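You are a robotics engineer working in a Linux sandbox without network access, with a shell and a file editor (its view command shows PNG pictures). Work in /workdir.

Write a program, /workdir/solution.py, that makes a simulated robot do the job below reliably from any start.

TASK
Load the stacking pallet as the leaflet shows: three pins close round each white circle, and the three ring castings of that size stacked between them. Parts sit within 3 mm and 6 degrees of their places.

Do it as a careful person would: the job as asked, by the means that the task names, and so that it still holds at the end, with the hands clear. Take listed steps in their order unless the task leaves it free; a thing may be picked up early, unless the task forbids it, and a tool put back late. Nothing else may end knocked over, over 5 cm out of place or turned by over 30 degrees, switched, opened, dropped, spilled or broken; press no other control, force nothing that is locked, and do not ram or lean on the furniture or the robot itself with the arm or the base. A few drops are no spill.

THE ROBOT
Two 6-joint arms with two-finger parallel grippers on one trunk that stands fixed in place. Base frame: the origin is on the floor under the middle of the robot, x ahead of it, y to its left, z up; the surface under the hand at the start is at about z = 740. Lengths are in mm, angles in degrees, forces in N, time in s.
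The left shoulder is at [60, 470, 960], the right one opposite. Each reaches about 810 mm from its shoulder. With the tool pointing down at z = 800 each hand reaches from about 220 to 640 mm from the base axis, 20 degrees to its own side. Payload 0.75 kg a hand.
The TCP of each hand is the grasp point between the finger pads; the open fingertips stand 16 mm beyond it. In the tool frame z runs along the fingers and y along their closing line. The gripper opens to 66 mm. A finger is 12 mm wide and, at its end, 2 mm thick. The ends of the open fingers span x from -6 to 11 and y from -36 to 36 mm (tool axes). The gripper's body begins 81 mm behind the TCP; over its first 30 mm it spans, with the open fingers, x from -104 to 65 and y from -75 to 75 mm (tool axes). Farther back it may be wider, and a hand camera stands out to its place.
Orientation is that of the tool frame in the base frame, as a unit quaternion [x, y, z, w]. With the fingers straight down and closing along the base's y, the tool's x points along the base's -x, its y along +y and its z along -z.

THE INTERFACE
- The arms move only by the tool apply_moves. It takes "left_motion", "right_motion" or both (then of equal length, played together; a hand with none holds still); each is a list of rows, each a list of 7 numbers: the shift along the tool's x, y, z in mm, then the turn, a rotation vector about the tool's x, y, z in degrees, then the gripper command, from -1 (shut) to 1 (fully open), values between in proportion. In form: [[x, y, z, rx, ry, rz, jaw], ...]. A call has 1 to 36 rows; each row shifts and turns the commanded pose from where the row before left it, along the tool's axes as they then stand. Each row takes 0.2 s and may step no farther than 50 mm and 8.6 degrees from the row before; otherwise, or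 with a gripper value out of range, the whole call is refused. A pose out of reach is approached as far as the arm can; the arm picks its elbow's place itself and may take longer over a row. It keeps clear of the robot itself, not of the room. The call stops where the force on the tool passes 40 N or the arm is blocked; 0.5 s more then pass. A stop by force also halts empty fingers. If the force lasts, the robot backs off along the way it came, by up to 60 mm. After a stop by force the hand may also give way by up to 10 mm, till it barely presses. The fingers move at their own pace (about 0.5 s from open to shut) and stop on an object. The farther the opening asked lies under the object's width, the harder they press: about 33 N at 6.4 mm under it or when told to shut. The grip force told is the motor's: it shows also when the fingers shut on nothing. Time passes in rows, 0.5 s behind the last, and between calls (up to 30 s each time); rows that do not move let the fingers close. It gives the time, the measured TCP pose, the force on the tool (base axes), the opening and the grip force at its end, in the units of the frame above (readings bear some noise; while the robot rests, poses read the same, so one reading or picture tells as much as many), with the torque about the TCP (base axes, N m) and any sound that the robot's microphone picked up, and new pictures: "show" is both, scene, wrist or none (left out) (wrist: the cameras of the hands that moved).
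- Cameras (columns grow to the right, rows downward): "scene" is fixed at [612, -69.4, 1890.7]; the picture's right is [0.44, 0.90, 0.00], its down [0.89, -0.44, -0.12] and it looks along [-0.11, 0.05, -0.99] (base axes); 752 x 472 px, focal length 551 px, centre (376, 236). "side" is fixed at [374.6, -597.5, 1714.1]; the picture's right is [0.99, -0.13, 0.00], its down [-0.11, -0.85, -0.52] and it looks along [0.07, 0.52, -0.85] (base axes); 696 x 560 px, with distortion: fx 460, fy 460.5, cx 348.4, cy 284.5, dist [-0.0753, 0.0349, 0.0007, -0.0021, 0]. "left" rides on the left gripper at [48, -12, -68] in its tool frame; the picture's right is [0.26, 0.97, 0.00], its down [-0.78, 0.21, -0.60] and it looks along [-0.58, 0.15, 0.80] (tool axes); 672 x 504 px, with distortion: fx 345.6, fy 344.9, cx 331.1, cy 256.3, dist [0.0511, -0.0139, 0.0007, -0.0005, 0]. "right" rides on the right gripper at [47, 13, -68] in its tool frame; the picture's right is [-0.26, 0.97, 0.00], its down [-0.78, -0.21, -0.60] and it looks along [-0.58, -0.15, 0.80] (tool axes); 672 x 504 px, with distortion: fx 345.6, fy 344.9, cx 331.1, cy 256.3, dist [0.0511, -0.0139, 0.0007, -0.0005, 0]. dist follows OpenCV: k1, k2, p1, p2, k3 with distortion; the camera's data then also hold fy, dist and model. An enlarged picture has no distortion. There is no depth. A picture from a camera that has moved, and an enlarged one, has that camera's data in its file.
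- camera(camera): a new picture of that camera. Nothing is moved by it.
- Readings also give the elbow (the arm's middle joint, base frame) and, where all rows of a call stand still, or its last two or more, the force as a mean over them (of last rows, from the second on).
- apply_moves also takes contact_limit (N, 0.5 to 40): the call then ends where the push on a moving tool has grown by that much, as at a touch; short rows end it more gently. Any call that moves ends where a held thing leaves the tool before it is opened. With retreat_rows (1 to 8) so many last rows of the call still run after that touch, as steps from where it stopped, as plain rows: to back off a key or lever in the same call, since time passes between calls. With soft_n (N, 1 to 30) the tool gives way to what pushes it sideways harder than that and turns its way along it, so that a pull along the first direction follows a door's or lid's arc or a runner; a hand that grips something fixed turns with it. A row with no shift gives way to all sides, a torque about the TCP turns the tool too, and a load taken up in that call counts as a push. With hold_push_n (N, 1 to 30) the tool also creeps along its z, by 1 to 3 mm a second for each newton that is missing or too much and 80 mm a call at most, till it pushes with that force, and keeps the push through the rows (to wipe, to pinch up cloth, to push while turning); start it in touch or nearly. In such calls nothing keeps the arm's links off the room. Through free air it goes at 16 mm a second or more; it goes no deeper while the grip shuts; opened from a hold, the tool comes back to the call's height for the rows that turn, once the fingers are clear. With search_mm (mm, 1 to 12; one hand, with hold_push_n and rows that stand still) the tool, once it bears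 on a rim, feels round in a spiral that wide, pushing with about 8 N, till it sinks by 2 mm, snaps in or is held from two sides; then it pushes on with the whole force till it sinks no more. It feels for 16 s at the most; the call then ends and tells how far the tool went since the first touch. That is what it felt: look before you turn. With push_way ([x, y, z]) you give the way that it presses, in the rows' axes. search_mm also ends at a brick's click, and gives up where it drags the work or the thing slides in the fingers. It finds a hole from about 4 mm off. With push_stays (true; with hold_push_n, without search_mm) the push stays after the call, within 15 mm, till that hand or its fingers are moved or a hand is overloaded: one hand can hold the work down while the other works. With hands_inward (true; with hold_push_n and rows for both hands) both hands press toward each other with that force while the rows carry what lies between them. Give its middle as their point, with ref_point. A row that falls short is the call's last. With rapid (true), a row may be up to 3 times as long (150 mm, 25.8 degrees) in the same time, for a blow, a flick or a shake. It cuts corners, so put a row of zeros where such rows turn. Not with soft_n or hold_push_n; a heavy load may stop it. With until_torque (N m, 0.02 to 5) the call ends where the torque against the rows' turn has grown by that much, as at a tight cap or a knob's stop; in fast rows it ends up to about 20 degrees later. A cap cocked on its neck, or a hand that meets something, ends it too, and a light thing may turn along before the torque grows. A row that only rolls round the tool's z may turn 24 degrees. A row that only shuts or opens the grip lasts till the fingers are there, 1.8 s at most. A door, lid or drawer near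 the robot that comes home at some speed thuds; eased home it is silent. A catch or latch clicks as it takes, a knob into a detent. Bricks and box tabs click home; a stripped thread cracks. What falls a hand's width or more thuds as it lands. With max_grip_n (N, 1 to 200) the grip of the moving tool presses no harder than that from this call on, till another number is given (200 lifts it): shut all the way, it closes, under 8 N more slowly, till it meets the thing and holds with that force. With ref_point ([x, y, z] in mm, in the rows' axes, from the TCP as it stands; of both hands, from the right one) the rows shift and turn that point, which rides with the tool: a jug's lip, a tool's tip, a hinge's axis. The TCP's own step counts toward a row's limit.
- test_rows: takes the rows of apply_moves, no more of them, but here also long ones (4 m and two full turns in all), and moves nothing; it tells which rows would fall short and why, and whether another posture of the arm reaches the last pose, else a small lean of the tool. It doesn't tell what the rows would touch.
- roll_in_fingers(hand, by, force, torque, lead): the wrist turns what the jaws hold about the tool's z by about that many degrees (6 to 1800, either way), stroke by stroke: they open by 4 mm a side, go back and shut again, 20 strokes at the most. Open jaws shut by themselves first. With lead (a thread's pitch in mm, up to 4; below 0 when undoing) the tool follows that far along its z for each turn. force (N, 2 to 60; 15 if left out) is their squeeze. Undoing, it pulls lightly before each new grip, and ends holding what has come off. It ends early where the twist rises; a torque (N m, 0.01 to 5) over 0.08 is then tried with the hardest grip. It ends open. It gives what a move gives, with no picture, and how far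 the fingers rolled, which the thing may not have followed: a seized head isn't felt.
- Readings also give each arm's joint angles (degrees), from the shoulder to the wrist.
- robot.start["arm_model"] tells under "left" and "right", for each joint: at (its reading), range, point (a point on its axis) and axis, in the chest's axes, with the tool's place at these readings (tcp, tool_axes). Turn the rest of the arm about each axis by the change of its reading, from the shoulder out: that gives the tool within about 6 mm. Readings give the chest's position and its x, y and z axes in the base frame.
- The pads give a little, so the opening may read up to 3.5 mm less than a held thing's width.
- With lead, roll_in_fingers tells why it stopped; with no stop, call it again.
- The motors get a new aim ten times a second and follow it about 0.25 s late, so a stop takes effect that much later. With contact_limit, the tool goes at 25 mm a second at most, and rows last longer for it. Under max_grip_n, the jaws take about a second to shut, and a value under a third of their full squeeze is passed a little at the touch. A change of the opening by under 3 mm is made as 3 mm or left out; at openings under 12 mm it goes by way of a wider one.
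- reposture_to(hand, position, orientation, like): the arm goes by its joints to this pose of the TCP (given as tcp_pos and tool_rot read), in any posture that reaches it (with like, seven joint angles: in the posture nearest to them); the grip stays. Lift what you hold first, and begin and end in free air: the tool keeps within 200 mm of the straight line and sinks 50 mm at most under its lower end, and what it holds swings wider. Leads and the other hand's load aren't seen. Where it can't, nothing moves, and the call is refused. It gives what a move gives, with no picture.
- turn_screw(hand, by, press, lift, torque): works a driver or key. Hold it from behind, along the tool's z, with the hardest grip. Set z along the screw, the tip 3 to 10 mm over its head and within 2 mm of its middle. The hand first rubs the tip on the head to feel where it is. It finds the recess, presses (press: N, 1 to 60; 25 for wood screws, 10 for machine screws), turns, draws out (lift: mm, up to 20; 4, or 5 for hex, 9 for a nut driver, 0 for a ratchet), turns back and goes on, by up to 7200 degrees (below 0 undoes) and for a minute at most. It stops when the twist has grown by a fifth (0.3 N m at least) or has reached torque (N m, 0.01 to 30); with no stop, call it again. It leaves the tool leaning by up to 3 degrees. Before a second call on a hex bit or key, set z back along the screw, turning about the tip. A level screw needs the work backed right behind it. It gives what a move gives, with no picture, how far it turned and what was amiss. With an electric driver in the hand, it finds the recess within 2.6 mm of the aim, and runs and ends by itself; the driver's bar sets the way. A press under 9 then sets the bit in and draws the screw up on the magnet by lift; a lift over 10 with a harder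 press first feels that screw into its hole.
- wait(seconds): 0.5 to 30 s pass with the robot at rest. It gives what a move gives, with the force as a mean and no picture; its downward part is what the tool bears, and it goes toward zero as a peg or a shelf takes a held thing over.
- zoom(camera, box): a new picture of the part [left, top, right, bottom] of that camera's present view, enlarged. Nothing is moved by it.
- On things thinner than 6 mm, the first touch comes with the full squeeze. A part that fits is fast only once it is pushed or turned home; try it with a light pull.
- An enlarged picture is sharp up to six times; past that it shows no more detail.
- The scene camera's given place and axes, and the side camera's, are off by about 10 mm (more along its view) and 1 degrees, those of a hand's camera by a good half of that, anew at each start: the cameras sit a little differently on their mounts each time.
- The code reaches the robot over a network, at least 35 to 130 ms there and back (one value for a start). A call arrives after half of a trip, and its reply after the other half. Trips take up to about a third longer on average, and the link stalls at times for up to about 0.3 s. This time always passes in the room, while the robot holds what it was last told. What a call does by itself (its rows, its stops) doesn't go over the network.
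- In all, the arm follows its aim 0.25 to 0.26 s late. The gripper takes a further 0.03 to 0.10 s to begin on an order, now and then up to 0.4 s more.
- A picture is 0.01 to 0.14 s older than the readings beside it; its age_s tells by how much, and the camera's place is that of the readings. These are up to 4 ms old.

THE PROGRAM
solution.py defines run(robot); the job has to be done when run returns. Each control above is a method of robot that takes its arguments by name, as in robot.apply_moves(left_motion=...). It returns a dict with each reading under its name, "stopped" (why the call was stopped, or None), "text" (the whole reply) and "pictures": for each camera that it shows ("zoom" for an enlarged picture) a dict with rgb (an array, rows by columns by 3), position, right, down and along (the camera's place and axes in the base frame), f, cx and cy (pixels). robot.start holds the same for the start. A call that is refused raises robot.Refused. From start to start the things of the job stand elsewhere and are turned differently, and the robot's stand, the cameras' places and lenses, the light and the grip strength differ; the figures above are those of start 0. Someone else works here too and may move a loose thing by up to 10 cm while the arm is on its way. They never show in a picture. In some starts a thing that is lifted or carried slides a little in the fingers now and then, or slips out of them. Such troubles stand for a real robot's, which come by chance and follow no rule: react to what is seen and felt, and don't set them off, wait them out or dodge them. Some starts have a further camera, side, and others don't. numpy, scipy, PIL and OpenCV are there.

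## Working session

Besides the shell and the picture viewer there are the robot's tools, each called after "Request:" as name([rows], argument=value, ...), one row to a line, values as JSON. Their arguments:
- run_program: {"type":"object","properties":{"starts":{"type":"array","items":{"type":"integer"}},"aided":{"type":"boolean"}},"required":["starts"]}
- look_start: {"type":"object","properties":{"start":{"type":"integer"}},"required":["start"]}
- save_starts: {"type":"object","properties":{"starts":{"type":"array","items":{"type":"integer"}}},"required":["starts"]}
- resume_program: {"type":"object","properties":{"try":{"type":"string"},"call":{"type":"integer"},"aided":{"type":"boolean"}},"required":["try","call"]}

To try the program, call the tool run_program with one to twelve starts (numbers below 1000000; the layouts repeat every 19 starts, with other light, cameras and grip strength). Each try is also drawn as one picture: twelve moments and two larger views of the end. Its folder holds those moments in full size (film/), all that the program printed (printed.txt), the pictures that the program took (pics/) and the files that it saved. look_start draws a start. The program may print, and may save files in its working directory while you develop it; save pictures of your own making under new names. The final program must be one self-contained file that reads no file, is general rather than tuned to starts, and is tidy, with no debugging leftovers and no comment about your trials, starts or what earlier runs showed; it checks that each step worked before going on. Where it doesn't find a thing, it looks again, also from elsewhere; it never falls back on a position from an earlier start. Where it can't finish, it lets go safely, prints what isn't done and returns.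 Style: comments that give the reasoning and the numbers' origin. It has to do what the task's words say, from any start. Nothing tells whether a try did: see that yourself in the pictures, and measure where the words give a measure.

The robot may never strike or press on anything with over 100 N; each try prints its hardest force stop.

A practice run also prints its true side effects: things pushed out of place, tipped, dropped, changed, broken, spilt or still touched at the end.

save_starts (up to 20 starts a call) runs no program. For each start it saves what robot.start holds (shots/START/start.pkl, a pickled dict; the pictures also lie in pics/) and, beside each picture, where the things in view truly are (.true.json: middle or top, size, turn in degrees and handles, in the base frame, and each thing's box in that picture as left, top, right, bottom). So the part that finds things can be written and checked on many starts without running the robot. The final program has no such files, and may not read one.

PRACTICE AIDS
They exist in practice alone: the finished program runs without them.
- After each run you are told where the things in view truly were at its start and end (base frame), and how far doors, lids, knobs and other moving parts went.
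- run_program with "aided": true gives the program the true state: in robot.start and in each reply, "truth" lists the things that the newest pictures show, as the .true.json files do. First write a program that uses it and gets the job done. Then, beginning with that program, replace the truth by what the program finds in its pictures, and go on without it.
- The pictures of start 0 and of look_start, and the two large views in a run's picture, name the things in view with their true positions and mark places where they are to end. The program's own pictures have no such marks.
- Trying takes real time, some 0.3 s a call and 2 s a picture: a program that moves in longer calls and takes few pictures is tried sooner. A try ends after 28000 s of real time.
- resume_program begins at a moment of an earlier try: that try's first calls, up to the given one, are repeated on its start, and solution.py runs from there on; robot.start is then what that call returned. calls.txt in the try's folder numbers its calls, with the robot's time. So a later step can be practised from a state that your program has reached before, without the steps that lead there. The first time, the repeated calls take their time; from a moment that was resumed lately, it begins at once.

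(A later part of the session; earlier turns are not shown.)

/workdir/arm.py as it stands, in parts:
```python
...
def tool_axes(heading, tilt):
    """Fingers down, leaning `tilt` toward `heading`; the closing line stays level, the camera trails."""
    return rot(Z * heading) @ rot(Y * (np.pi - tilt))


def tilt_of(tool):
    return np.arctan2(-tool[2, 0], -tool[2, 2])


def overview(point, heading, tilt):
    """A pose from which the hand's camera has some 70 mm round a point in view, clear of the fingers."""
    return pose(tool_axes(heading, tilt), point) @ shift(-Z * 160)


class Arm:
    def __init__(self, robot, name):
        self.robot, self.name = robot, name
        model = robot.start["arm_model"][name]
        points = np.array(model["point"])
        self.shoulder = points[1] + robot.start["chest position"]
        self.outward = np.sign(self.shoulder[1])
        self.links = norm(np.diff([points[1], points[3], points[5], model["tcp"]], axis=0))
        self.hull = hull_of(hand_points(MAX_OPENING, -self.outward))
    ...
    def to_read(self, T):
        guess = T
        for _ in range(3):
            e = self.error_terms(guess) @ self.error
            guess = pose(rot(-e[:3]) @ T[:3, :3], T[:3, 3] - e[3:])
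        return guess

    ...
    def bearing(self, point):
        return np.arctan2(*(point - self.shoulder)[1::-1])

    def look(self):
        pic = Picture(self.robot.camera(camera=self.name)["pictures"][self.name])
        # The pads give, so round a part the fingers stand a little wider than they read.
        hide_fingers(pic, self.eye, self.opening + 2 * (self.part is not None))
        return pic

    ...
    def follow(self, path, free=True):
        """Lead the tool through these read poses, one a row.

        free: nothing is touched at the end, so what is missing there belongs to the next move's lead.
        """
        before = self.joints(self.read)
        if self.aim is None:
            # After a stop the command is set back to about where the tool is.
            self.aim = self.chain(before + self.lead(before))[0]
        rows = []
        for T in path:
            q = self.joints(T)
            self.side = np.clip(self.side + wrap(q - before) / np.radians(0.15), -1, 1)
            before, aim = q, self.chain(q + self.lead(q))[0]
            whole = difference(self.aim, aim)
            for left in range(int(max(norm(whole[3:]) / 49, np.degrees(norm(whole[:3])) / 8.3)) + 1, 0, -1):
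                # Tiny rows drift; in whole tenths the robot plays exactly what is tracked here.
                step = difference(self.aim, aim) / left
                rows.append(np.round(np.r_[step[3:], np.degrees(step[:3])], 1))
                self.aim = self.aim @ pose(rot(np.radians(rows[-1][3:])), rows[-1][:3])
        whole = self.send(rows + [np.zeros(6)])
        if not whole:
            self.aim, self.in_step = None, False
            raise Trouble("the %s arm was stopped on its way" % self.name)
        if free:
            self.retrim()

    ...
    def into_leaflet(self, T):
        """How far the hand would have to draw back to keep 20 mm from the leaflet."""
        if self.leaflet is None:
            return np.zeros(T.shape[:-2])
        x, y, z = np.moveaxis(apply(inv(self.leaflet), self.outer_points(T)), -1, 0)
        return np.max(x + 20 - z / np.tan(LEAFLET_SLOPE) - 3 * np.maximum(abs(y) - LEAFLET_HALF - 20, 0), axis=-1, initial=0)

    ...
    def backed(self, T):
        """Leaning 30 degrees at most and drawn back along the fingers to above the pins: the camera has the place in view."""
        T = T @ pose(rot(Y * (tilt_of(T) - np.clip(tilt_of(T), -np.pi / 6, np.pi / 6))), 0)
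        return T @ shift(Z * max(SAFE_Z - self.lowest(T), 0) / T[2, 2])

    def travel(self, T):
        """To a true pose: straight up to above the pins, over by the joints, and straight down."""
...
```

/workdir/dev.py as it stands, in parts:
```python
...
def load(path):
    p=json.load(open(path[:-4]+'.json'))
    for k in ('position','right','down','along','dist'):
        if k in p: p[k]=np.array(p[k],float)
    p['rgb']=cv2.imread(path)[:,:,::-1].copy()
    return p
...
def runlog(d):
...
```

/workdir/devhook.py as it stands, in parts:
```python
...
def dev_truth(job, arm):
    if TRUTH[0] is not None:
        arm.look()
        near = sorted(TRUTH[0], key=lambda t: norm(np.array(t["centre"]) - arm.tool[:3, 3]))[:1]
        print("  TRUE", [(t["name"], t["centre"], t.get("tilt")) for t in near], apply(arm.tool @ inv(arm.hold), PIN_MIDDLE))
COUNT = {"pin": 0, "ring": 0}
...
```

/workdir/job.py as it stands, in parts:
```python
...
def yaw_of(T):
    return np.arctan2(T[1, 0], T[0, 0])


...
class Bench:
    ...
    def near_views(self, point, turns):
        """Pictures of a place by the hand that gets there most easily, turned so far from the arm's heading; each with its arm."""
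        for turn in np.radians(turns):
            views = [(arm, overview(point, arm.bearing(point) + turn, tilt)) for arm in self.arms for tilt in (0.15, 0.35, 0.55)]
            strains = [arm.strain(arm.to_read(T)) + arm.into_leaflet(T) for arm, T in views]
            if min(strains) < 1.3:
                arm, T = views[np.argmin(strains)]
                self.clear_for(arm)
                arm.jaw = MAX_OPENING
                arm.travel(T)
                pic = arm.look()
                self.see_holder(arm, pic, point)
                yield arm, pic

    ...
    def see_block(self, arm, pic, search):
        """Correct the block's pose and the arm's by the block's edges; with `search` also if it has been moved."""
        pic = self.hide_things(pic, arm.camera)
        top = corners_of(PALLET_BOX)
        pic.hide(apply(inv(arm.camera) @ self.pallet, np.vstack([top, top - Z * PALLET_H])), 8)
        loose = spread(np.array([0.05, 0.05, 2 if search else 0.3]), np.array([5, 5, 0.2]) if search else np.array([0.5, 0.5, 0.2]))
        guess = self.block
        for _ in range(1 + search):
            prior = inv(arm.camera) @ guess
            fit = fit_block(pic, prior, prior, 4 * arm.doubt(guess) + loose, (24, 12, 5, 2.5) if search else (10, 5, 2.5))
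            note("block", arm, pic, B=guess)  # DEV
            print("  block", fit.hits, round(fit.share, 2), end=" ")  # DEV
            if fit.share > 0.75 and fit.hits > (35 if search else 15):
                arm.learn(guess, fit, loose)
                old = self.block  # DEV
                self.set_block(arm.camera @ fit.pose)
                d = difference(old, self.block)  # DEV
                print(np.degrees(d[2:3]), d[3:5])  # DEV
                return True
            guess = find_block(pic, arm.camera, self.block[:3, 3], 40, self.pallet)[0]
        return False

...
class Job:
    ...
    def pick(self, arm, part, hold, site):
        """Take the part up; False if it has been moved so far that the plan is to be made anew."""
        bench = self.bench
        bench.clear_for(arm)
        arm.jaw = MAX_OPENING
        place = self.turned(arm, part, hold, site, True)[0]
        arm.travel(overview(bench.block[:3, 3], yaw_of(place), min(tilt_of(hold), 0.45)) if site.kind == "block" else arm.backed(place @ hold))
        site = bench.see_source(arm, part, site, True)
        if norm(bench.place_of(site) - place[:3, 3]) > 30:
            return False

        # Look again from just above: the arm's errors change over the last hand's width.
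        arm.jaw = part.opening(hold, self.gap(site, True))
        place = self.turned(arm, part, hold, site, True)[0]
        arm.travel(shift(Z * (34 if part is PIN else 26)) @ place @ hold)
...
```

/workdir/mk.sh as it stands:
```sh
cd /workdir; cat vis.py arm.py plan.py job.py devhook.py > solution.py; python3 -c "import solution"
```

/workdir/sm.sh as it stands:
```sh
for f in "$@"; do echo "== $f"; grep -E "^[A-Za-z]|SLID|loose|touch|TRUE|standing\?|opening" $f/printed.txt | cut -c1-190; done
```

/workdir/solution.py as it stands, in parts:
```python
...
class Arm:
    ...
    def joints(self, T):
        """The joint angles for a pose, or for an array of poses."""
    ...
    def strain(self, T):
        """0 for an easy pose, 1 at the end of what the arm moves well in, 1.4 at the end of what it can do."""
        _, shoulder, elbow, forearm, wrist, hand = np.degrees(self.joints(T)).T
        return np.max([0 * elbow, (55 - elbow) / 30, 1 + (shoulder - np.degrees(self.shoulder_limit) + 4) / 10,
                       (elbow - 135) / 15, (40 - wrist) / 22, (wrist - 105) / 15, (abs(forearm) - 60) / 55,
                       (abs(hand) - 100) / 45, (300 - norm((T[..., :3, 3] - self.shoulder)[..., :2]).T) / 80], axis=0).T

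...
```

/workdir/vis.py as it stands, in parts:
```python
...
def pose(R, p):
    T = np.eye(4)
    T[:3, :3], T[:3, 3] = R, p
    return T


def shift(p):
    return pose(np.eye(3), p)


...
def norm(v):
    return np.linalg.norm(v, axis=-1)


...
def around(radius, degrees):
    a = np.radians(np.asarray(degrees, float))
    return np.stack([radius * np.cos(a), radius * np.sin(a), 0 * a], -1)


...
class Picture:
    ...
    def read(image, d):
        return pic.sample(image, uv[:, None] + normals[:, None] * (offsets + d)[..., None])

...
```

```bash
cd /workdir && cut -c1-260 runs/022_start12/printed.txt | head -70; sed -n 1,45p runs/022_start12/calls.txt | cut -c1-200
```

```text
first left 0.99 (418, np.float64(0.92))
first right 0.97 (401, np.float64(0.89))
  camera scene 811 0.97
  survey 0.78 [(0, 570.0, 428.0), (0, 384.0, -392.0), (0, 376.0, 194.0), (1, 587.0, 252.0), (1, 619.0, -383.0), (1, 323.0, 327.0), (2, 754.0, 394.0), (2, 693.0, 249.0), (2, 628.0, -237.0)]
plan pin 0 cost 1.4 left tilt 42 depth 26 block 8 -> pallet 0
  block 31 0.86   block 31 0.82 Setback: the block is not where it was
  survey 0.79 [(0, 570.0, 428.0), (0, 384.0, -392.0), (0, 376.0, 194.0), (1, 619.0, -383.0), (1, 587.0, 252.0), (1, 323.0, 327.0), (2, 754.0, 393.0), (2, 693.0, 248.0), (2, 628.0, -237.0)]
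plan pin 0 cost 1.4 left tilt 42 depth 26 block 8 -> pallet 0
  block 28 0.8   block 7 0.21 Setback: the block is not where it was
  survey 0.79 [(0, 570.0, 428.0), (0, 376.0, 194.0), (1, 619.0, -383.0), (1, 587.0, 252.0), (1, 323.0, 327.0), (2, 754.0, 393.0), (2, 693.0, 249.0), (2, 628.0, -237.0), (0, 384.0, -392.0)]
plan pin 0 cost 1.9 left tilt 42 depth 26 block 8 -> pallet 0
  block 35 0.9   block 16 0.52 Setback: the block is not where it was
  survey 0.79 [(0, 570.0, 428.0), (0, 384.0, -392.0), (0, 376.0, 194.0), (1, 619.0, -383.0), (1, 587.0, 252.0), (1, 323.0, 326.0), (2, 693.0, 248.0), (2, 628.0, -237.0), (2, 754.0, 394.0)]
plan pin 0 cost 1.7 left tilt 42 depth 26 block 8 -> pallet 0
  block 26 0.81   block 9 0.3 Setback: the block is not where it was
  survey 0.78 [(0, 570.0, 428.0), (0, 384.0, -392.0), (0, 376.0, 194.0), (1, 619.0, -382.0), (1, 587.0, 252.0), (1, 323.0, 327.0), (2, 754.0, 393.0), (2, 628.0, -237.0), (2, 693.0, 249.0)]
plan pin 0 cost 2.5 left tilt 45 depth 26 block 8 -> pallet 0
  block 40 0.95 [0.2] [0.5 3.4]
CUT left stopped in row 10 (left hand): the force on the tool passed its limit at 40 N (the readings are from after the stop); the commanded pose is now the measured one [] 33.0 [ 377.9 -128.2  915.6]
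Setback: the left arm was stopped on its way
  survey 0.79 [(0, 570.0, 428.0), (0, 384.0, -392.0), (0, 376.0, 194.0), (1, 619.0, -383.0), (1, 587.0, 252.0), (1, 323.0, 327.0), (2, 754.0, 394.0), (2, 692.0, 249.0), (2, 628.0, -237.0)]
plan pin 0 cost 2.5 left tilt 39 depth 26 block 8 -> pallet 0
  block 21 0.91   block 10 0.26 Setback: the block is not where it was
  survey 0.79 [(0, 570.0, 428.0), (0, 384.0, -392.0), (0, 376.0, 194.0), (1, 619.0, -382.0), (1, 587.0, 252.0), (1, 323.0, 326.0), (2, 754.0, 394.0), (2, 628.0, -237.0), (2, 693.0, 248.0)]
plan pin 0 cost 2.3 left tilt 42 depth 26 block 8 -> pallet 0
  block 30 0.91   block 31 0.97 Setback: the block is not where it was
  survey 0.78 [(0, 570.0, 428.0), (0, 384.0, -392.0), (0, 376.0, 194.0), (1, 619.0, -382.0), (1, 587.0, 252.0), (1, 323.0, 326.0), (2, 754.0, 394.0), (2, 693.0, 248.0), (2, 628.0, -237.0)]
plan pin 0 cost 2.0 left tilt 42 depth 26 block 8 -> pallet 0
  block 27 1.04   block 3 0.09 Setback: the block is not where it was
  survey 0.79 [(0, 570.0, 428.0), (0, 384.0, -392.0), (0, 376.0, 194.0), (1, 619.0, -383.0), (1, 587.0, 252.0), (1, 323.0, 327.0), (2, 754.0, 393.0), (2, 693.0, 249.0), (2, 628.0, -237.0)]
plan pin 0 cost 1.9 left tilt 42 depth 26 block 8 -> pallet 0
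  block 37 0.88 [1.1] [0.8 1. ]
CUT left stopped in row 10 (left hand): the force on the tool passed its limit at 40 N (the readings are from after the stop); the commanded pose is now the measured one [] 33.0 [ 380.7 -137.4  924.3]
Setback: the left arm was stopped on its way
  survey 0.78 [(0, 570.0, 428.0), (0, 384.0, -392.0), (0, 376.0, 194.0), (1, 619.0, -382.0), (1, 587.0, 252.0), (1, 323.0, 326.0), (2, 754.0, 393.0), (2, 693.0, 249.0), (2, 628.0, -237.0)]
plan pin 0 cost 2.7 left tilt 48 depth 26 block 8 -> pallet 0
  block 44 0.96 [0.8] [1.1 1.7]
  block 3 0.43   pin 9 0.21 [ 0.1 -0.1] [ 0.5  0.8 -0.1]
Setback: the pin is not where it was
  survey 0.79 [(0, 570.0, 428.0), (0, 376.0, 194.0), (1, 619.0, -382.0), (1, 587.0, 252.0), (1, 323.0, 326.0), (2, 754.0, 394.0), (2, 628.0, -237.0), (2, 693.0, 249.0), (0, 384.0, -392.0)]
  camera side 745 0.9
  lying [403.9 -98.9 747. ] 26 0.4
  pallet True 379 0.95 [-0.4 -0.5 -1.1] [-2.5  3.3  0.9]
  block 37 0.97 [0.3] [0.9 1.8]
  standing? 43 0.93 [ 397.5 -135.8  811.8]
  lying [ 407.3 -130.1  769. ] 37 0.51
  pallet True 663 0.9 [0.1 0.1 0.1] [ 1.9 -0.6  0.4]
  block 30 0.88   block 30 0.86   pin 63 0.9 [-0.2 -0. ] [ 0.1  0.3 -2.3]
GUESS block 8 -> ('block', array(8))
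plan pin 0 cost 2.0 left tilt 39 depth 26 block 8 -> pallet 0
  block 13 0.76   block 10 0.31 Setback: the block is not where it was
  survey 0.78 [(0, 570.0, 428.0), (0, 384.0, -392.0), (0, 376.0, 194.0), (1, 619.0, -383.0), (1, 587.0, 252.0), (1, 323.0, 327.0), (2, 754.0, 393.0), (2, 628.0, -237.0), (2, 693.0, 248.0)]
plan pin 0 cost 1.7 left tilt 42 depth 26 block 8 -> pallet 0
  block 23 0.77   block 21 0.75 Setback: the block is not where it was
Stopped: no pin came to its place
Not done: a pin is missing at circle 1
Not done: a pin is missing at circle 1
Not done: a pin is missing at circle 1
Not done: a pin is missing at circle 2
Not done: a pin is missing at circle 2
Not done: a pin is missing at circle 2
Not done: a pin is missing at circle 3
Not done: a pin is missing at circle 3
Not done: a pin is missing at circle 3
Not done: a large ring is missing at circle 1
Not done: a large ring is missing at circle 1
Not done: a large ring is missing at circle 1
Not done: a medium ring is missing at circle 2
Not done: a medium ring is missing at circle 2
Not done: a medium ring is missing at circle 2
1 0.9 s reposture_to
2 7.9 s apply_moves
3 8.7 s reposture_to
4 14.4 s apply_moves
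5 14.5 s camera
6 21.4 s apply_moves
7 21.5 s camera
8 28.5 s apply_moves
9 34.9 s apply_moves
10 35.0 s camera
11 41.8 s apply_moves
12 41.9 s camera
13 42.0 s zoom
14 54.5 s apply_moves
15 56.9 s apply_moves
16 57.0 s camera
17 65.3 s apply_moves
18 67.8 s apply_moves
19 67.8 s camera
20 79.9 s apply_moves
21 82.3 s apply_moves
22 82.4 s camera
23 90.6 s apply_moves
24 93.0 s apply_moves
25 93.1 s camera
26 105.6 s apply_moves
27 108.2 s apply_moves
28 108.2 s camera
29 116.4 s apply_moves
30 118.8 s apply_moves
31 118.9 s camera
32 131.9 s apply_moves
33 134.5 s apply_moves
34 134.6 s camera
35 142.8 s apply_moves
36 145.2 s apply_moves
37 145.3 s camera
38 158.2 s apply_moves
39 161.0 s apply_moves
40 161.1 s camera
41 164.0 s apply_moves
42 165.0 s reposture_to
43 172.8 s apply_moves
44 175.4 s apply_moves
45 175.5 s camera
```

View /workdir/runs/022_start12/film.png

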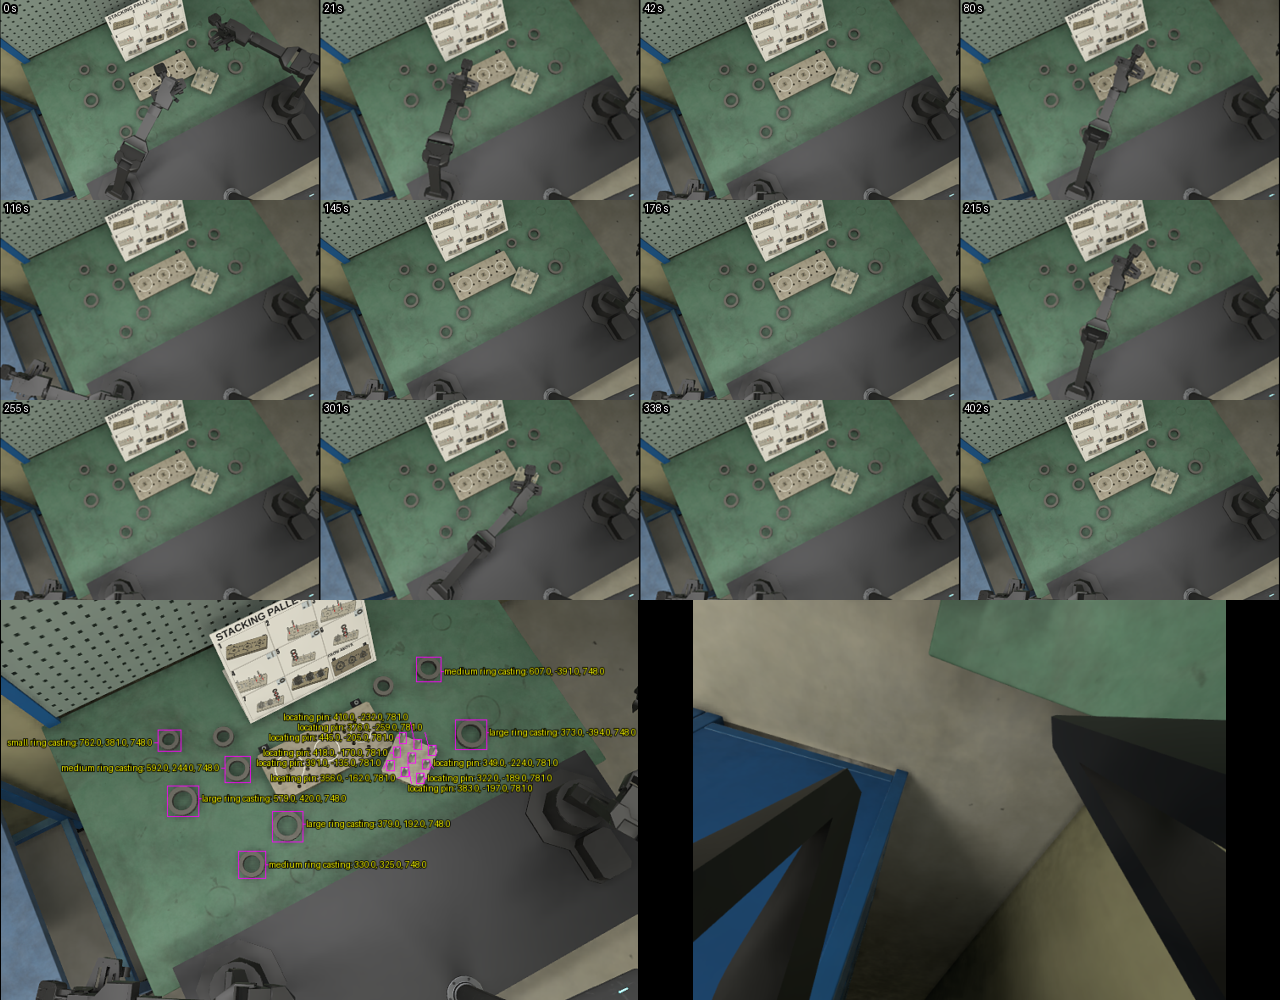

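```bash
cd /workdir && cat t3.py | head -60; cat dev.py | head -60; ls runs/022_start12 runs/022_start12/pics | head -60
```

```text
import sys; from dev import *
L=runlog(sys.argv[1]); tag=sys.argv[2]; idx=[int(x) for x in sys.argv[3].split(',')]
S=[l for l in L if l['tag']==tag]
ims=[]
for i in idx:
    l=S[i]; p=getpic(l); ims.append(showfit(p,s=1) if l.get('last') is not None else canvas(p,1))
cv2.imwrite('v/a.png',tile(ims,int(sys.argv[4]) if len(sys.argv)>4 else 3))
print(len(S))
import json,cv2,numpy as np,pickle,glob,time
from scipy.spatial.transform import Rotation
np.set_printoptions(precision=2,suppress=True,linewidth=200)
def load(path):
    p=json.load(open(path[:-4]+'.json'))
    for k in ('position','right','down','along','dist'):
        if k in p: p[k]=np.array(p[k],float)
    p['rgb']=cv2.imread(path)[:,:,::-1].copy()
    return p
def canvas(pic,s=2,gamma=0.8):
    return cv2.resize((255*(pic.rgb[:,:,::-1]/255.)**gamma).astype(np.uint8),None,fx=s,fy=s,interpolation=cv2.INTER_CUBIC)
def draw(pic,uv,col=(0,0,255),im=None,s=2):
    if im is None: im=canvas(pic,s)
    for u in np.atleast_2d(uv):
        if np.all(np.abs(u)<5000): cv2.circle(im,tuple(np.round(((u+.5)*s-.5)*8).astype(int)),8,col,-1,cv2.LINE_AA,3)
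    return im
def showfit(pic,s=2,im=None):
    T,m,r=pic.last
    if im is None:
        im=canvas(pic,s)
        cv2.drawContours(im,cv2.findContours(cv2.resize(pic.free,None,fx=s,fy=s,interpolation=cv2.INTER_NEAREST),cv2.RETR_LIST,cv2.CHAIN_APPROX_SIMPLE)[0],-1,(255,128,0),1)
    uv=pic.project(m[0]@T[:3,:3].T+T[:3,3]); good=(m[3]>0)&(np.abs(r)<1.2)
    draw(pic,uv[~good],(0,0,255),im,s); draw(pic,uv[good],(0,255,255),im,s); draw(pic,m[1][(m[3]>0)&~good],(255,0,255),im,s)
    return im
def tile(ims,cols):
    h=max(i.shape[0] for i in ims); w=max(i.shape[1] for i in ims)
    ims=[np.pad(i,((0,h-i.shape[0]),(0,w-i.shape[1]),(0,0))) for i in ims]
    while len(ims)%cols: ims.append(ims[0]*0)
    return np.vstack([np.hstack(ims[i:i+cols]) for i in range(0,len(ims),cols)])
def truth(i):
    T={}
    for f in glob.glob(f'/workdir/shots/{i}/pics/*.true.json'):
        for t in json.load(open(f))['things']: T[(t['name'],tuple(t['centre']))]=t
    return list(T.values())
def runlog(d):
    import os
    L=pickle.load(open(d+'/log.pkl','rb'))
    if os.path.exists(d+'/keys.pkl'): K=pickle.load(open(d+'/keys.pkl','rb'))
    else:
        K={int(cv2.imread(f)[::7,::7].astype(np.int64).sum()):f for f in glob.glob(d+'/pics/*.png')}; pickle.dump(K,open(d+'/keys.pkl','wb'))
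    for l in L:
        if 'key' in l: l['file']=K.get(l['key'])
    return L
def getpic(l,hide=True):
    import vis
    p=vis.Picture(load(l['file']))
    if l.get('last') is not None: p.last=l['last']
    if hide and 'eye' in l: vis.hide_fingers(p,l['eye'],l['opening'])
    return p
runs/022_start12:
calls.txt
film
film.png
log.pkl
pics
printed.txt
solution.py

runs/022_start12/pics:
000_left.json
000_left.png
000_right.json
000_right.png
000_scene.json
000_scene.png
000_side.json
000_side.png
007_scene.json
007_scene.png
010_left.json
010_left.png
015_right.json
015_right.png
018_scene.json
018_scene.png
019_zoom.json
019_zoom.png
023_left.json
023_left.png
027_scene.json
027_scene.png
031_left.json
031_left.png
035_scene.json
035_scene.png
039_left.json
039_left.png
043_scene.json
043_scene.png
047_left.json
047_left.png
051_scene.json
051_scene.png
055_left.json
055_left.png
061_scene.json
061_scene.png
065_left.json
065_left.png
069_scene.json
069_scene.png
073_left.json
073_left.png
077_scene.json
077_scene.png
081_left.json
081_left.png
085_scene.json
085_scene.png
```

```bash
cd /workdir && python3 t3.py runs/022_start12 block 0,1,8,9,11,17 3 && python3 - <<'EOF'
from dev import *
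import solution as S
L=runlog('runs/022_start12')
for l in L:
    if l['tag']=='block': print(l['arm'], l['read'][:3,3], l['tool'][:3,3], l['read'][:3,2])
EOF
```

```text
25
left [ 373.9 -124.9  891.2] [ 368.7 -124.8  893.1] [ 0.1 -0.4 -0.9]
left [ 373.9 -124.9  891.2] [ 368.7 -124.8  893.1] [ 0.1 -0.4 -0.9]
left [ 373.  -126.7  900.3] [ 367.8 -126.6  902.3] [ 0.1 -0.4 -0.9]
left [ 373.  -126.7  900.3] [ 367.8 -126.6  902.3] [ 0.1 -0.4 -0.9]
left [ 371.4 -125.9  885.4] [ 366.1 -125.7  887.3] [ 0.1 -0.4 -0.9]
left [ 371.4 -125.9  885.4] [ 366.1 -125.7  887.3] [ 0.1 -0.4 -0.9]
left [ 371.  -126.9  904.1] [ 365.8 -126.8  906. ] [ 0.1 -0.4 -0.9]
left [ 371.  -126.9  904.1] [ 365.8 -126.8  906. ] [ 0.1 -0.4 -0.9]
left [ 336.5 -135.3  901.4] [ 330.6 -135.4  904.2] [ 0.3 -0.3 -0.9]
left [ 362.  -129.8  905.9] [ 360.2 -132.2  907.8] [ 0.2 -0.4 -0.9]
left [ 362.  -129.8  905.9] [ 360.2 -132.2  907.8] [ 0.2 -0.4 -0.9]
left [ 376.7 -121.8  902.2] [ 375.4 -124.4  903.9] [ 0.1 -0.4 -0.9]
left [ 376.7 -121.8  902.2] [ 375.4 -124.4  903.9] [ 0.1 -0.4 -0.9]
left [ 344.  -134.6  901.7] [ 342.1 -137.8  904. ] [ 0.3 -0.3 -0.9]
left [ 344.  -134.6  901.7] [ 342.1 -137.8  904. ] [ 0.3 -0.3 -0.9]
left [ 371.2 -124.5  902.5] [ 370.1 -127.4  904.2] [ 0.1 -0.4 -0.9]
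left [ 333.1 -132.5  900.8] [ 329.6 -135.9  896.9] [ 0.3 -0.2 -0.9]
left [ 409.5 -122.1  846.8] [ 394.9 -131.6  848.3] [ 0.6 -0.4 -0.7]
left [360.3 -54.1 922.3] [357.8 -56.7 924.2] [ 0.2 -0.4 -0.9]
right [ 383.5 -166.2  936.9] [ 388.1 -160.   936.6] [ 0.   0.1 -1. ]
right [ 383.5 -166.2  936.9] [ 388.1 -160.   936.6] [ 0.   0.1 -1. ]
left [ 342.6 -137.   907.9] [ 342.9 -141.3  906.5] [ 0.2 -0.3 -0.9]
left [ 342.6 -137.   907.9] [ 342.9 -141.3  906.5] [ 0.2 -0.3 -0.9]
left [ 373.5 -126.   912.5] [ 374.4 -129.4  907.4] [ 0.1 -0.4 -0.9]
left [ 373.5 -126.   912.5] [ 374.4 -129.4  907.4] [ 0.1 -0.4 -0.9]
```

View /workdir/v/a.png

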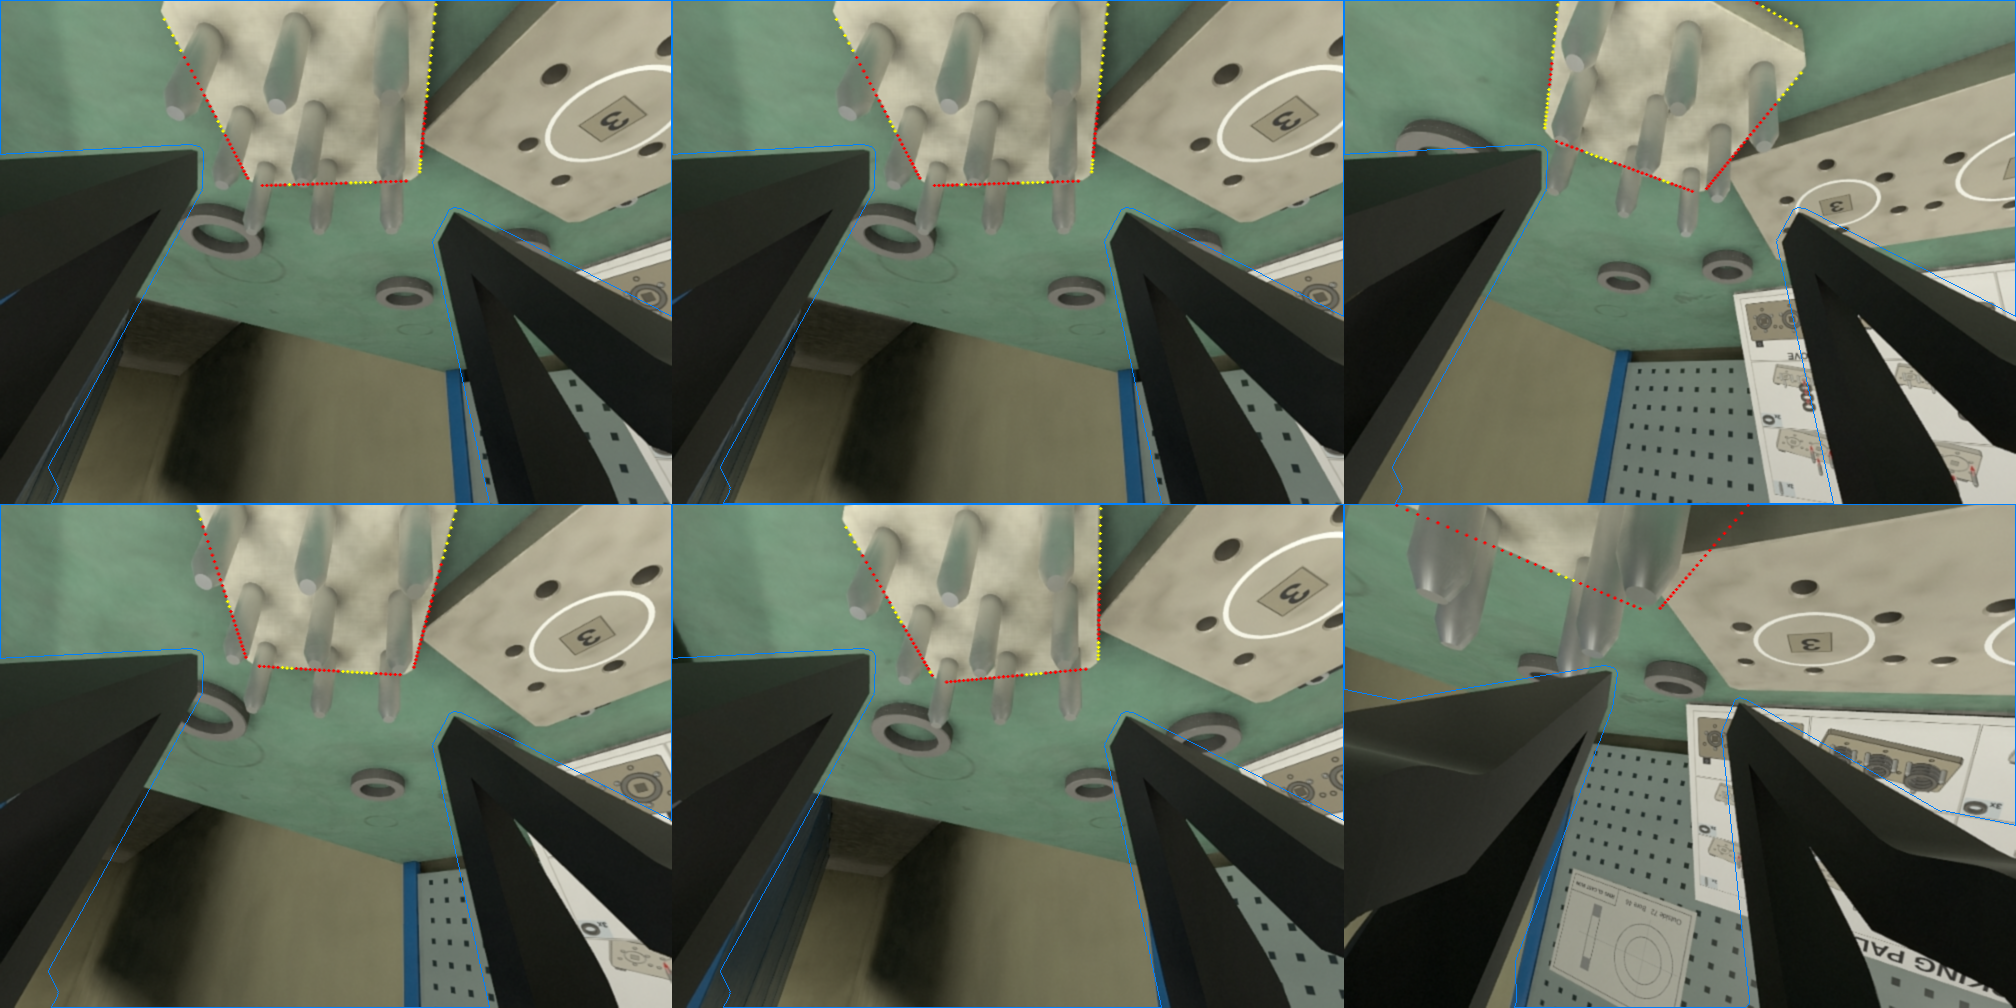

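```bash
cd /workdir && ls shots | tr '\n' ' '; sed -n 1,40p t2.py; python3 - <<'EOF'
from dev import *
import solution as S
L=runlog('runs/022_start12')
class R: pass
r=R(); r.start=pickle.load(open('shots/12/start.pkl','rb'))
a=S.Arm(r,'left')
for l in L:
    if l['tag']=='block' and l['arm']=='left': print(l['read'][:3,3], np.degrees(a.joints(l['read'])), a.strain(l['read']))
EOF
```

```text
0 1 10 11 12 13 14 15 16 17 18 2 3 4 5 6 7 8 9 from dev import *
import solution as S
from solution import *
import sys,io,contextlib
class Rb: pass
LAY=pickle.load(open('layouts.pkl','rb'))
def make(i):
    r=Rb(); r.start=pickle.load(open(f'shots/{i}/start.pkl','rb'))
    job=Job(r); b=job.bench; R,b.pallet,L=LAY[i]
    for a in job.arms: a.leaflet=L
    T=truth(i); pins=[t for t in T if 'pin' in t['name']]; c=np.mean([t['centre'] for t in pins],0)
    b.block=flat_pose(c[0],c[1],762,np.radians(pins[0]['yaw']))
    b.things+=[(RINGS[s],Site('free',(p[0],p[1],756.))) for s,p in R]
    return job
def step(job,part,target):
    b=job.bench
    with contextlib.redirect_stdout(io.StringIO()): m=job.next_move(part,target)
    b.things.remove((part,m.source))
    d=job.turned(m.arm,part,m.hold,m.target,False)[1]
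    print('%s%.0f%s:%.1f%s%s'%(m.arm.name[0],np.degrees(tilt_of(m.hold)),"'"*(part is PIN and int(apply(m.hold,GRIP_POINT)[2]>-23)),m.cost,'d%.0f'%d if d>1 else '',''),end=' ' if m.target==target else '>',flush=True)
    b.things.append((part,m.target)); return m
if __name__=='__main__':
  for i in map(int,sys.argv[1:]):
    job=make(i); b=job.bench
    print('start',i,end=': '); t0=time.time()
    for part,target in STEPS:
        try:
          while (part,target) not in b.things: step(job,part,target)
        except Trouble as e: print('TROUBLE',e)
    print('%.0f s'%(time.time()-t0))
[ 373.9 -124.9  891.2] [-60.5  76.4   5.6  -5.9  75.    9.8] 1.6467224425204299
[ 373.9 -124.9  891.2] [-60.5  76.4   5.6  -5.9  75.    9.8] 1.6467224425204299
[ 373.  -126.7  900.3] [-60.6  77.    2.7  -5.9  76.5   9.6] 1.7432816564542277
[ 373.  -126.7  900.3] [-60.6  77.    2.7  -5.9  76.5   9.6] 1.7432816564542277
[ 371.4 -125.9  885.4] [-60.7  75.5   8.4  -6.1  73.2   9.7] 1.5534802621348318
[ 371.4 -125.9  885.4] [-60.7  75.5   8.4  -6.1  73.2   9.7] 1.5534802621348318
[ 371.  -126.9  904.1] [-60.7  76.6   2.7  -6.1  76.9   9.3] 1.7417850138647957
[ 371.  -126.9  904.1] [-60.7  76.6   2.7  -6.1  76.9   9.3] 1.7417850138647957
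[ 336.5 -135.3  901.4] [-68.8  77.3   1.7  11.3  79.8 -30.9] 1.7753438808070832
[ 362.  -129.8  905.9] [-62.8  72.   11.7  -1.7  72.   -0.5] 1.4443001704428275
[ 362.  -129.8  905.9] [-62.8  72.   11.7  -1.7  72.   -0.5] 1.4443001704428275
[ 376.7 -121.8  902.2] [-59.6  74.9   6.6  -7.9  75.2  15.2] 1.6121941240723152
[ 376.7 -121.8  902.2] [-59.6  74.9   6.6  -7.9  75.2  15.2] 1.6121941240723152
[ 344.  -134.6  901.7] [-67.5  75.    6.4   9.3  76.4 -26.2] 1.6213084274860947
[ 344.  -134.6  901.7] [-67.5  75.    6.4   9.3  76.4 -26.2] 1.6213084274860947
[ 371.2 -124.5  902.5] [-60.1  77.    2.2  -8.   77.8  14.3] 1.7602971272953727
[ 333.1 -132.5  900.8] [-69.1  76.5   3.3  12.   80.2 -35. ] 1.722948888719459
[ 409.5 -122.1  846.8] [-66.3  65.6  45.   44.6  35.6 -65.8] 0.33461539888110037
[360.3 -54.1 922.3] [-59.9  44.8  61.1  -1.3  44.1  -2.8] 0.0
[ 342.6 -137.   907.9] [-66.8  75.8   3.5   6.   77.7 -19.5] 1.7170678900377199
[ 342.6 -137.   907.9] [-66.8  75.8   3.5   6.   77.7 -19.5] 1.7170678900377199
[ 373.5 -126.   912.5] [-59.6  73.8   7.3  -9.2  74.4  16.3] 1.5885342690604838
[ 373.5 -126.   912.5] [-59.6  73.8   7.3  -9.2  74.4  16.3] 1.5885342690604838
```

```bash
cd /workdir && python3 - <<'EOF'
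s = open('arm.py').read()
a = s.index('def overview(point'); b = s.index('class Arm:')
s = s[:a] + s[b:]
s = s.replace('''    def look(self):
''', '''    def overview(self, point, heading, tilt):
        """A pose from which the camera has some 70 mm round a point in view, clear of the fingers.

        For a far point the hand stays back: in a stretched arm the joints' friction reads as a great force.
        """
        T = pose(tool_axes(heading, tilt), point) @ shift(-Z * 160)
        poses = [shift(-around(back, np.degrees(self.bearing(point)))) @ T for back in range(0, 121, 20)]
        return min(poses, key=lambda U: max(self.strain(self.to_read(U)), 0.8))

    def look(self):
''')
s = s.replace('''        rows = []
        for T in path:
''', '''        rows = []
        if self.strain(np.array(path)).max() > 1.4: print("STRAIN", self.name, self.strain(np.array(path)).max(), np.degrees(self.joints(path[self.strain(np.array(path)).argmax()])), path[-1][:3, 3])  # DEV
        for T in path:
''')
open('arm.py', 'w').write(s)
s = open('job.py').read()
s = s.replace("views = [(arm, overview(point, arm.bearing(point) + turn, tilt)) for arm in self.arms for tilt in (0.15, 0.35, 0.55)]",
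              "views = [(arm, arm.overview(point, arm.bearing(point) + turn, tilt)) for arm in self.arms for tilt in (0.15, 0.35, 0.55)]")
s = s.replace('''            strains = [arm.strain(arm.to_read(T)) + arm.into_leaflet(T) for arm, T in views]
''', '''            strains = [arm.strain(arm.to_read(T)) + arm.into_leaflet(T) + (norm(T[:3, 3] - point) - 160) / 200 for arm, T in views]
''')
s = s.replace("arm.travel(overview(bench.block[:3, 3], yaw_of(place), min(tilt_of(hold), 0.45)) if site.kind == \"block\" else arm.backed(place @ hold))",
              "arm.travel(arm.overview(bench.block[:3, 3], yaw_of(place), min(tilt_of(hold), 0.45)) if site.kind == \"block\" else arm.backed(place @ hold))")
s = s.replace("fit.hits > (35 if search else 15)", "fit.hits > (22 if search else 15)")
open('job.py', 'w').write(s)
s = open('devhook.py').read()
s += '''
import builtins
def dprint(*a, **k):
    with open('dev.txt', 'a') as f: builtins.print(*a, file=f, **k)
    if str(a[0]).split()[0:1] in (['CUT'], ['STRAIN'], ['RETRY'], ['NOT'], ['END'], ['FAKE'], ['GUESS'], ['REFUSED'], ['unload']): builtins.print(*a, **k)
def print(*a, **k):
    with open('dev.txt', 'a') as f: builtins.print(*a, file=f, **k)
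    builtins.print(*a, **k)
'''
s = s.replace('print("  TRUE"', 'dprint("  TRUE"')
open('devhook.py', 'w').write(s)
open('mk.sh', 'w').write('''cd /workdir; cat vis.py arm.py plan.py job.py | sed -E '/# DEV/ s/\\bprint\\(/dprint(/' > solution.py; cat devhook.py >> solution.py; python3 -c "import solution"
''')
open('sm.sh', 'w').write('''for f in "$@"; do echo "== $f"; grep -E "^[A-Za-z]|loose|TRUE|standing\\?|opening" $f/dev.txt | cut -c1-190; done
''')
EOF
sh mk.sh; grep -c dprint solution.py; cat runs/022_start*/printed.txt | grep -E "Setback|RETRY|NOT SEEN|CUT|unload|GUESS" | sed 's/[0-9.-]\+//g' | cut -c1-80 | sort | uniq -c
```

```text
38
     20   block     block   Setback: the block is not where it was
      3 CUT left None ["left hand out of reach, approached as far as the arm can: row  (
      2 CUT left stopped in row  (left hand): the force on the tool passed its limit at 
      3 CUT left stopped in row  (left hand): the held thing left the tool; the commande
      2 CUT right stopped in row  (right hand): the held thing left the tool; the comman
      2 GUESS block  > ('block', array())
      4 RETRY
      1 Setback: the large ring is not where it was
      2 Setback: the large ring slipped out of the left hand
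      1 Setback: the large ring slipped out of the right hand
      5 Setback: the left arm was stopped on its way
      2 Setback: the pin is not where it was
      1 Setback: the small ring slipped out of the left hand
      1 Setback: the small ring slipped out of the right hand
```

```bash
cd /workdir && for s in 17 10 5 11 13 15 16 18 2; do echo == $s; grep -E "Setback|RETRY|NOT SEEN|CUT|unload|GUESS" runs/022_start$s/printed.txt | cut -c1-150; done; python3 - <<'EOF'
import re,glob,numpy as np
for tag in ('block','pin','placed','ring','held','pallet'):
    v=[]
    for f in glob.glob('runs/022_start*/printed.txt'):
        if 'start12' in f: continue
        for m in re.finditer(r'  %s (?:True |False )?(\d+) ([\d.]+)'%tag, open(f).read()): v.append((int(m[1]),float(m[2])))
    v=np.array(v); print(tag,len(v),'hits',np.percentile(v[:,0],[0,1,5,25,50]),'share',np.percentile(v[:,1],[0,1,5,25,50]))
EOF
```

```text
== 17
CUT right stopped in row 3 (right hand): the held thing left the tool; the commanded pose is now the measured one [] 0.0 [ 429.  -427.9  835.3]
Setback: the large ring slipped out of the right hand
== 10
RETRY
CUT left stopped in row 9 (left hand): the held thing left the tool; the commanded pose is now the measured one [] 0.0 [758.2 322.1 874.5]
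Setback: the small ring slipped out of the left hand
== 5
== 11
Setback: the large ring is not where it was
RETRY
== 13
  block 29 1.0   block 28 0.97 Setback: the block is not where it was
  block 27 0.96   block 27 0.93 Setback: the block is not where it was
  block 29 0.94   block 3 0.08 Setback: the block is not where it was
Setback: the pin is not where it was
GUESS block 7 -> ('block', array(7))
  block 31 0.94   block 3 0.06 Setback: the block is not where it was
  block 32 0.97   block 3 0.06 Setback: the block is not where it was
  block 30 1.0   block 3 0.07 Setback: the block is not where it was
RETRY
== 15
RETRY
== 16
CUT left stopped in row 8 (left hand): the held thing left the tool; the commanded pose is now the measured one [] 0.0 [402.2 188.4 791.9]
Setback: the large ring slipped out of the left hand
CUT right stopped in row 3 (right hand): the held thing left the tool; the commanded pose is now the measured one [] 0.0 [ 615.9 -281.5  836.3]
Setback: the small ring slipped out of the right hand
== 18
CUT left None ["left hand out of reach, approached as far as the arm can: row 1 (row 1: the arm would meet the robot's body; short by 4.0 mm and 0.0 d
Setback: the left arm was stopped on its way
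CUT left None ["left hand out of reach, approached as far as the arm can: row 1 (row 1: the arm would meet the robot's body; short by 3.0 mm and 1.0 d
Setback: the left arm was stopped on its way
CUT left None ["left hand out of reach, approached as far as the arm can: row 1 (row 1: the arm would meet the robot's body; short by 4.0 mm and 0.0 d
Setback: the left arm was stopped on its way
CUT left stopped in row 6 (left hand): the held thing left the tool; the commanded pose is now the measured one [] 0.0 [313.9 -21.2 785. ]
Setback: the large ring slipped out of the left hand
== 2
  block 26 0.93   block 4 0.1 Setback: the block is not where it was
  block 26 1.0   block 3 0.06 Setback: the block is not where it was
  block 25 1.0   block 2 0.04 Setback: the block is not where it was
  block 25 1.0   block 2 0.04 Setback: the block is not where it was
  block 24 0.96   block 3 0.06 Setback: the block is not where it was
block 188 hits [ 2.    2.87  7.   27.75 42.  ] share [0.04   0.0574 0.5875 0.9575 0.98  ]
pin 194 hits [24.  36.3 44.3 53.  57. ] share [0.41   0.6844 0.7165 0.8    0.835 ]
placed 81 hits [39.  39.8 46.  58.  68. ] share [0.75  0.766 0.77  0.82  0.88 ]
ring 237 hits [38.   48.36 61.   84.   97.  ] share [0.84   0.8536 0.91   0.96   0.99  ]
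held 600 hits [22. 33. 44. 57. 64.] share [0.45  0.65  0.71  0.78  0.835]
pallet 571 hits [ 25.   32.7  45.5  88.  140. ] share [0.5  0.57 0.67 0.8  0.85]
```

```bash
cd /workdir && grep -B6 -A8 "would meet" runs/022_start18/printed.txt | cut -c1-420 | head -70; echo ======; grep -B8 -A6 "large ring is not" runs/022_start11/printed.txt | cut -c1-220; echo =====;  grep -B5 -A12 "pin is not" runs/022_start13/printed.txt | cut -c1-220
```

```text
  held 39 1.0 [-0.1  0. ] [-0.   0.  -0.1] 
  touch 6 [-0.4  0.2 -1.6]
  touch 10 [-0.3  0.2 -1.6]
plan large ring (0, 2) cost 0.1 left tilt 12 depth 10 free [280.   0. 756.] -> stack [0 2]
  ring 110 0.99 [-0.  -0.1] [ 1.2 -0.1 -0.1]
  ring 71 0.97 [ 0.1 -0. ] [-0.  0.  0.]
CUT left None ["left hand out of reach, approached as far as the arm can: row 1 (row 1: the arm would meet the robot's body; short by 4.0 mm and 0.0 degrees)"] 33.0 [246.9 -11.3 765.3]
Setback: the left arm was stopped on its way
  survey 0.79 [(0, 281.0, 1.0), (1, 452.0, 386.0), (1, 583.0, 283.0), (2, 693.0, 201.0), (2, 700.0, 405.0), (2, 641.0, -228.0), (1, 594.0, -446.0)]
plan large ring (0, 2) cost 0.1 left tilt 12 depth 10 free [280.8   0.6 756. ] -> stack [0 2]
  ring 110 1.0 [-0.1 -0.1] [ 0.4 -1.  -0.1]
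  ring 67 0.94 [0.1 0. ] [ 0.   0.1 -0. ]
CUT left None ["left hand out of reach, approached as far as the arm can: row 1 (row 1: the arm would meet the robot's body; short by 3.0 mm and 1.0 degrees)"] 33.0 [245.3  -9.9 763.1]
Setback: the left arm was stopped on its way
  survey 0.79 [(0, 281.0, 1.0), (1, 452.0, 386.0), (1, 583.0, 283.0), (2, 700.0, 405.0), (2, 693.0, 201.0), (2, 641.0, -228.0), (1, 594.0, -446.0)]
plan large ring (0, 2) cost 0.3 left tilt 12 depth 10 free [280.9   0.6 756. ] -> stack [0 2]
  ring 108 0.98 [-0.1 -0.1] [ 0.5 -1.4 -0.1]
  ring 68 0.94 [0.1 0. ] [-0.1  0.1  0. ]
CUT left None ["left hand out of reach, approached as far as the arm can: row 1 (row 1: the arm would meet the robot's body; short by 4.0 mm and 0.0 degrees)"] 33.0 [246.3 -10.6 765.1]
Setback: the left arm was stopped on its way
  survey 0.79 [(0, 281.0, 1.0), (1, 452.0, 386.0), (1, 583.0, 283.0), (2, 700.0, 405.0), (2, 694.0, 201.0), (2, 641.0, -228.0), (1, 594.0, -446.0)]
plan large ring (0, 2) cost 0.2 left tilt 18 depth 9 free [280.9   0.6 756. ] -> stack [0 2]
  ring 85 0.99 [0.  0.2] [ 0.8 -2.2 -0.1]
  ring 38 0.95 [ 0.1 -0.1] [-0.1  0.1  0. ]
  grip at [-0.3 -0.2  0.5]
CUT left stopped in row 6 (left hand): the held thing left the tool; the commanded pose is now the measured one [] 0.0 [313.9 -21.2 785. ]
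Setback: the large ring slipped out of the left hand
======
  centre [ 1.3  0.4 -0.2]
  centre [ 0.1  0.7 -0.2]
  let go [ 0.3  0.6 -0.2]
  pallet False 91 0.81 [ 0.1 -0.1  0. ] [0.1 0.1 0.2]
  placed 51 0.81 [-0.1  0. ] [ 0.2  0.4 -0.7]
plan large ring (0, 2) cost 2.1 right tilt 0 depth 10 free [ 456.2 -335.7  756. ] -> free [280.   0. 756.]
  ring 90 0.92 [ 0.1 -0.3] [-0.5 -0.  -0.1]
  no ring 0 0.0
Setback: the large ring is not where it was
  survey 0.82 [(1, 525.0, 271.0), (1, 690.0, -389.0), (2, 722.0, 268.0), (2, 733.0, 368.0), (2, 590.0, -275.0), (1, 387.0, 353.0), (0, 412.0, -302.0)]
plan large ring (0, 2) cost 2.1 right tilt 0 depth 10 free [ 412.2 -302.   756. ] -> free [280.   0. 756.]
  ring 77 0.99 [-0.4  0.4] [0.3 0.9 0.2]
  ring 58 1.0 [-0.  -0.1] [-0.1 -0.1  0. ]
  grip at [-0.8  0.3 -0.4]
  lifted 13.7 13.7 32.7
=====
  block 29 0.94   block 3 0.08 Setback: the block is not where it was
  survey 0.83 [(0, 581.0, 396.0), (0, 392.0, -415.0), (0, 362.0, 225.0), (1, 573.0, -419.0), (1, 410.0, 363.0), (2, 745.0, 370.0), (2, 688.0, 176.0), (2, 649.0, -254.0), (1, 556.0, 212.0)]
plan pin 3 cost 2.5 right tilt 36 depth 26 block 7 -> pallet 3
  block 38 0.97 [-1.6] [-0.8  0.1]
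  block 7 0.5   pin 24 0.41 [0.8 0.4] [-0.4  1.5  0.7]
Setback: the pin is not where it was
  survey 0.83 [(0, 581.0, 396.0), (0, 392.0, -415.0), (0, 362.0, 225.0), (1, 410.0, 363.0), (2, 650.0, -254.0), (2, 688.0, 176.0), (1, 573.0, -419.0), (2, 745.0, 370.0), (1, 556.0, 212.0)]
  camera side 691 0.83
  pallet True 414 0.88 [0.2 0.2 0.2] [ 0.8 -0.7 -0.6]
  block 44 0.96 [-1.3] [-0.5 -0.2]
  standing? 57 0.81 [ 417.2 -203.3  814.9]
  pallet True 597 0.92 [-0.1  0.1 -0.1] [ 0.  -0.2 -0.6]
  block 48 0.96 [-0.1] [0.3 0. ]
  pin 61 0.87 [-0.2 -0.1] [ 0.   0.6 -2.3]
GUESS block 7 -> ('block', array(7))
plan pin 3 cost 2.5 right tilt 42 depth 26 block 8 -> pallet 3
  block 41 1.0 [-0.2] [-2.7  0.5]
  block 7 1.0   pin 59 0.86 [-0.5 -0.4] [ 0.9 -1.3 -1. ]
```

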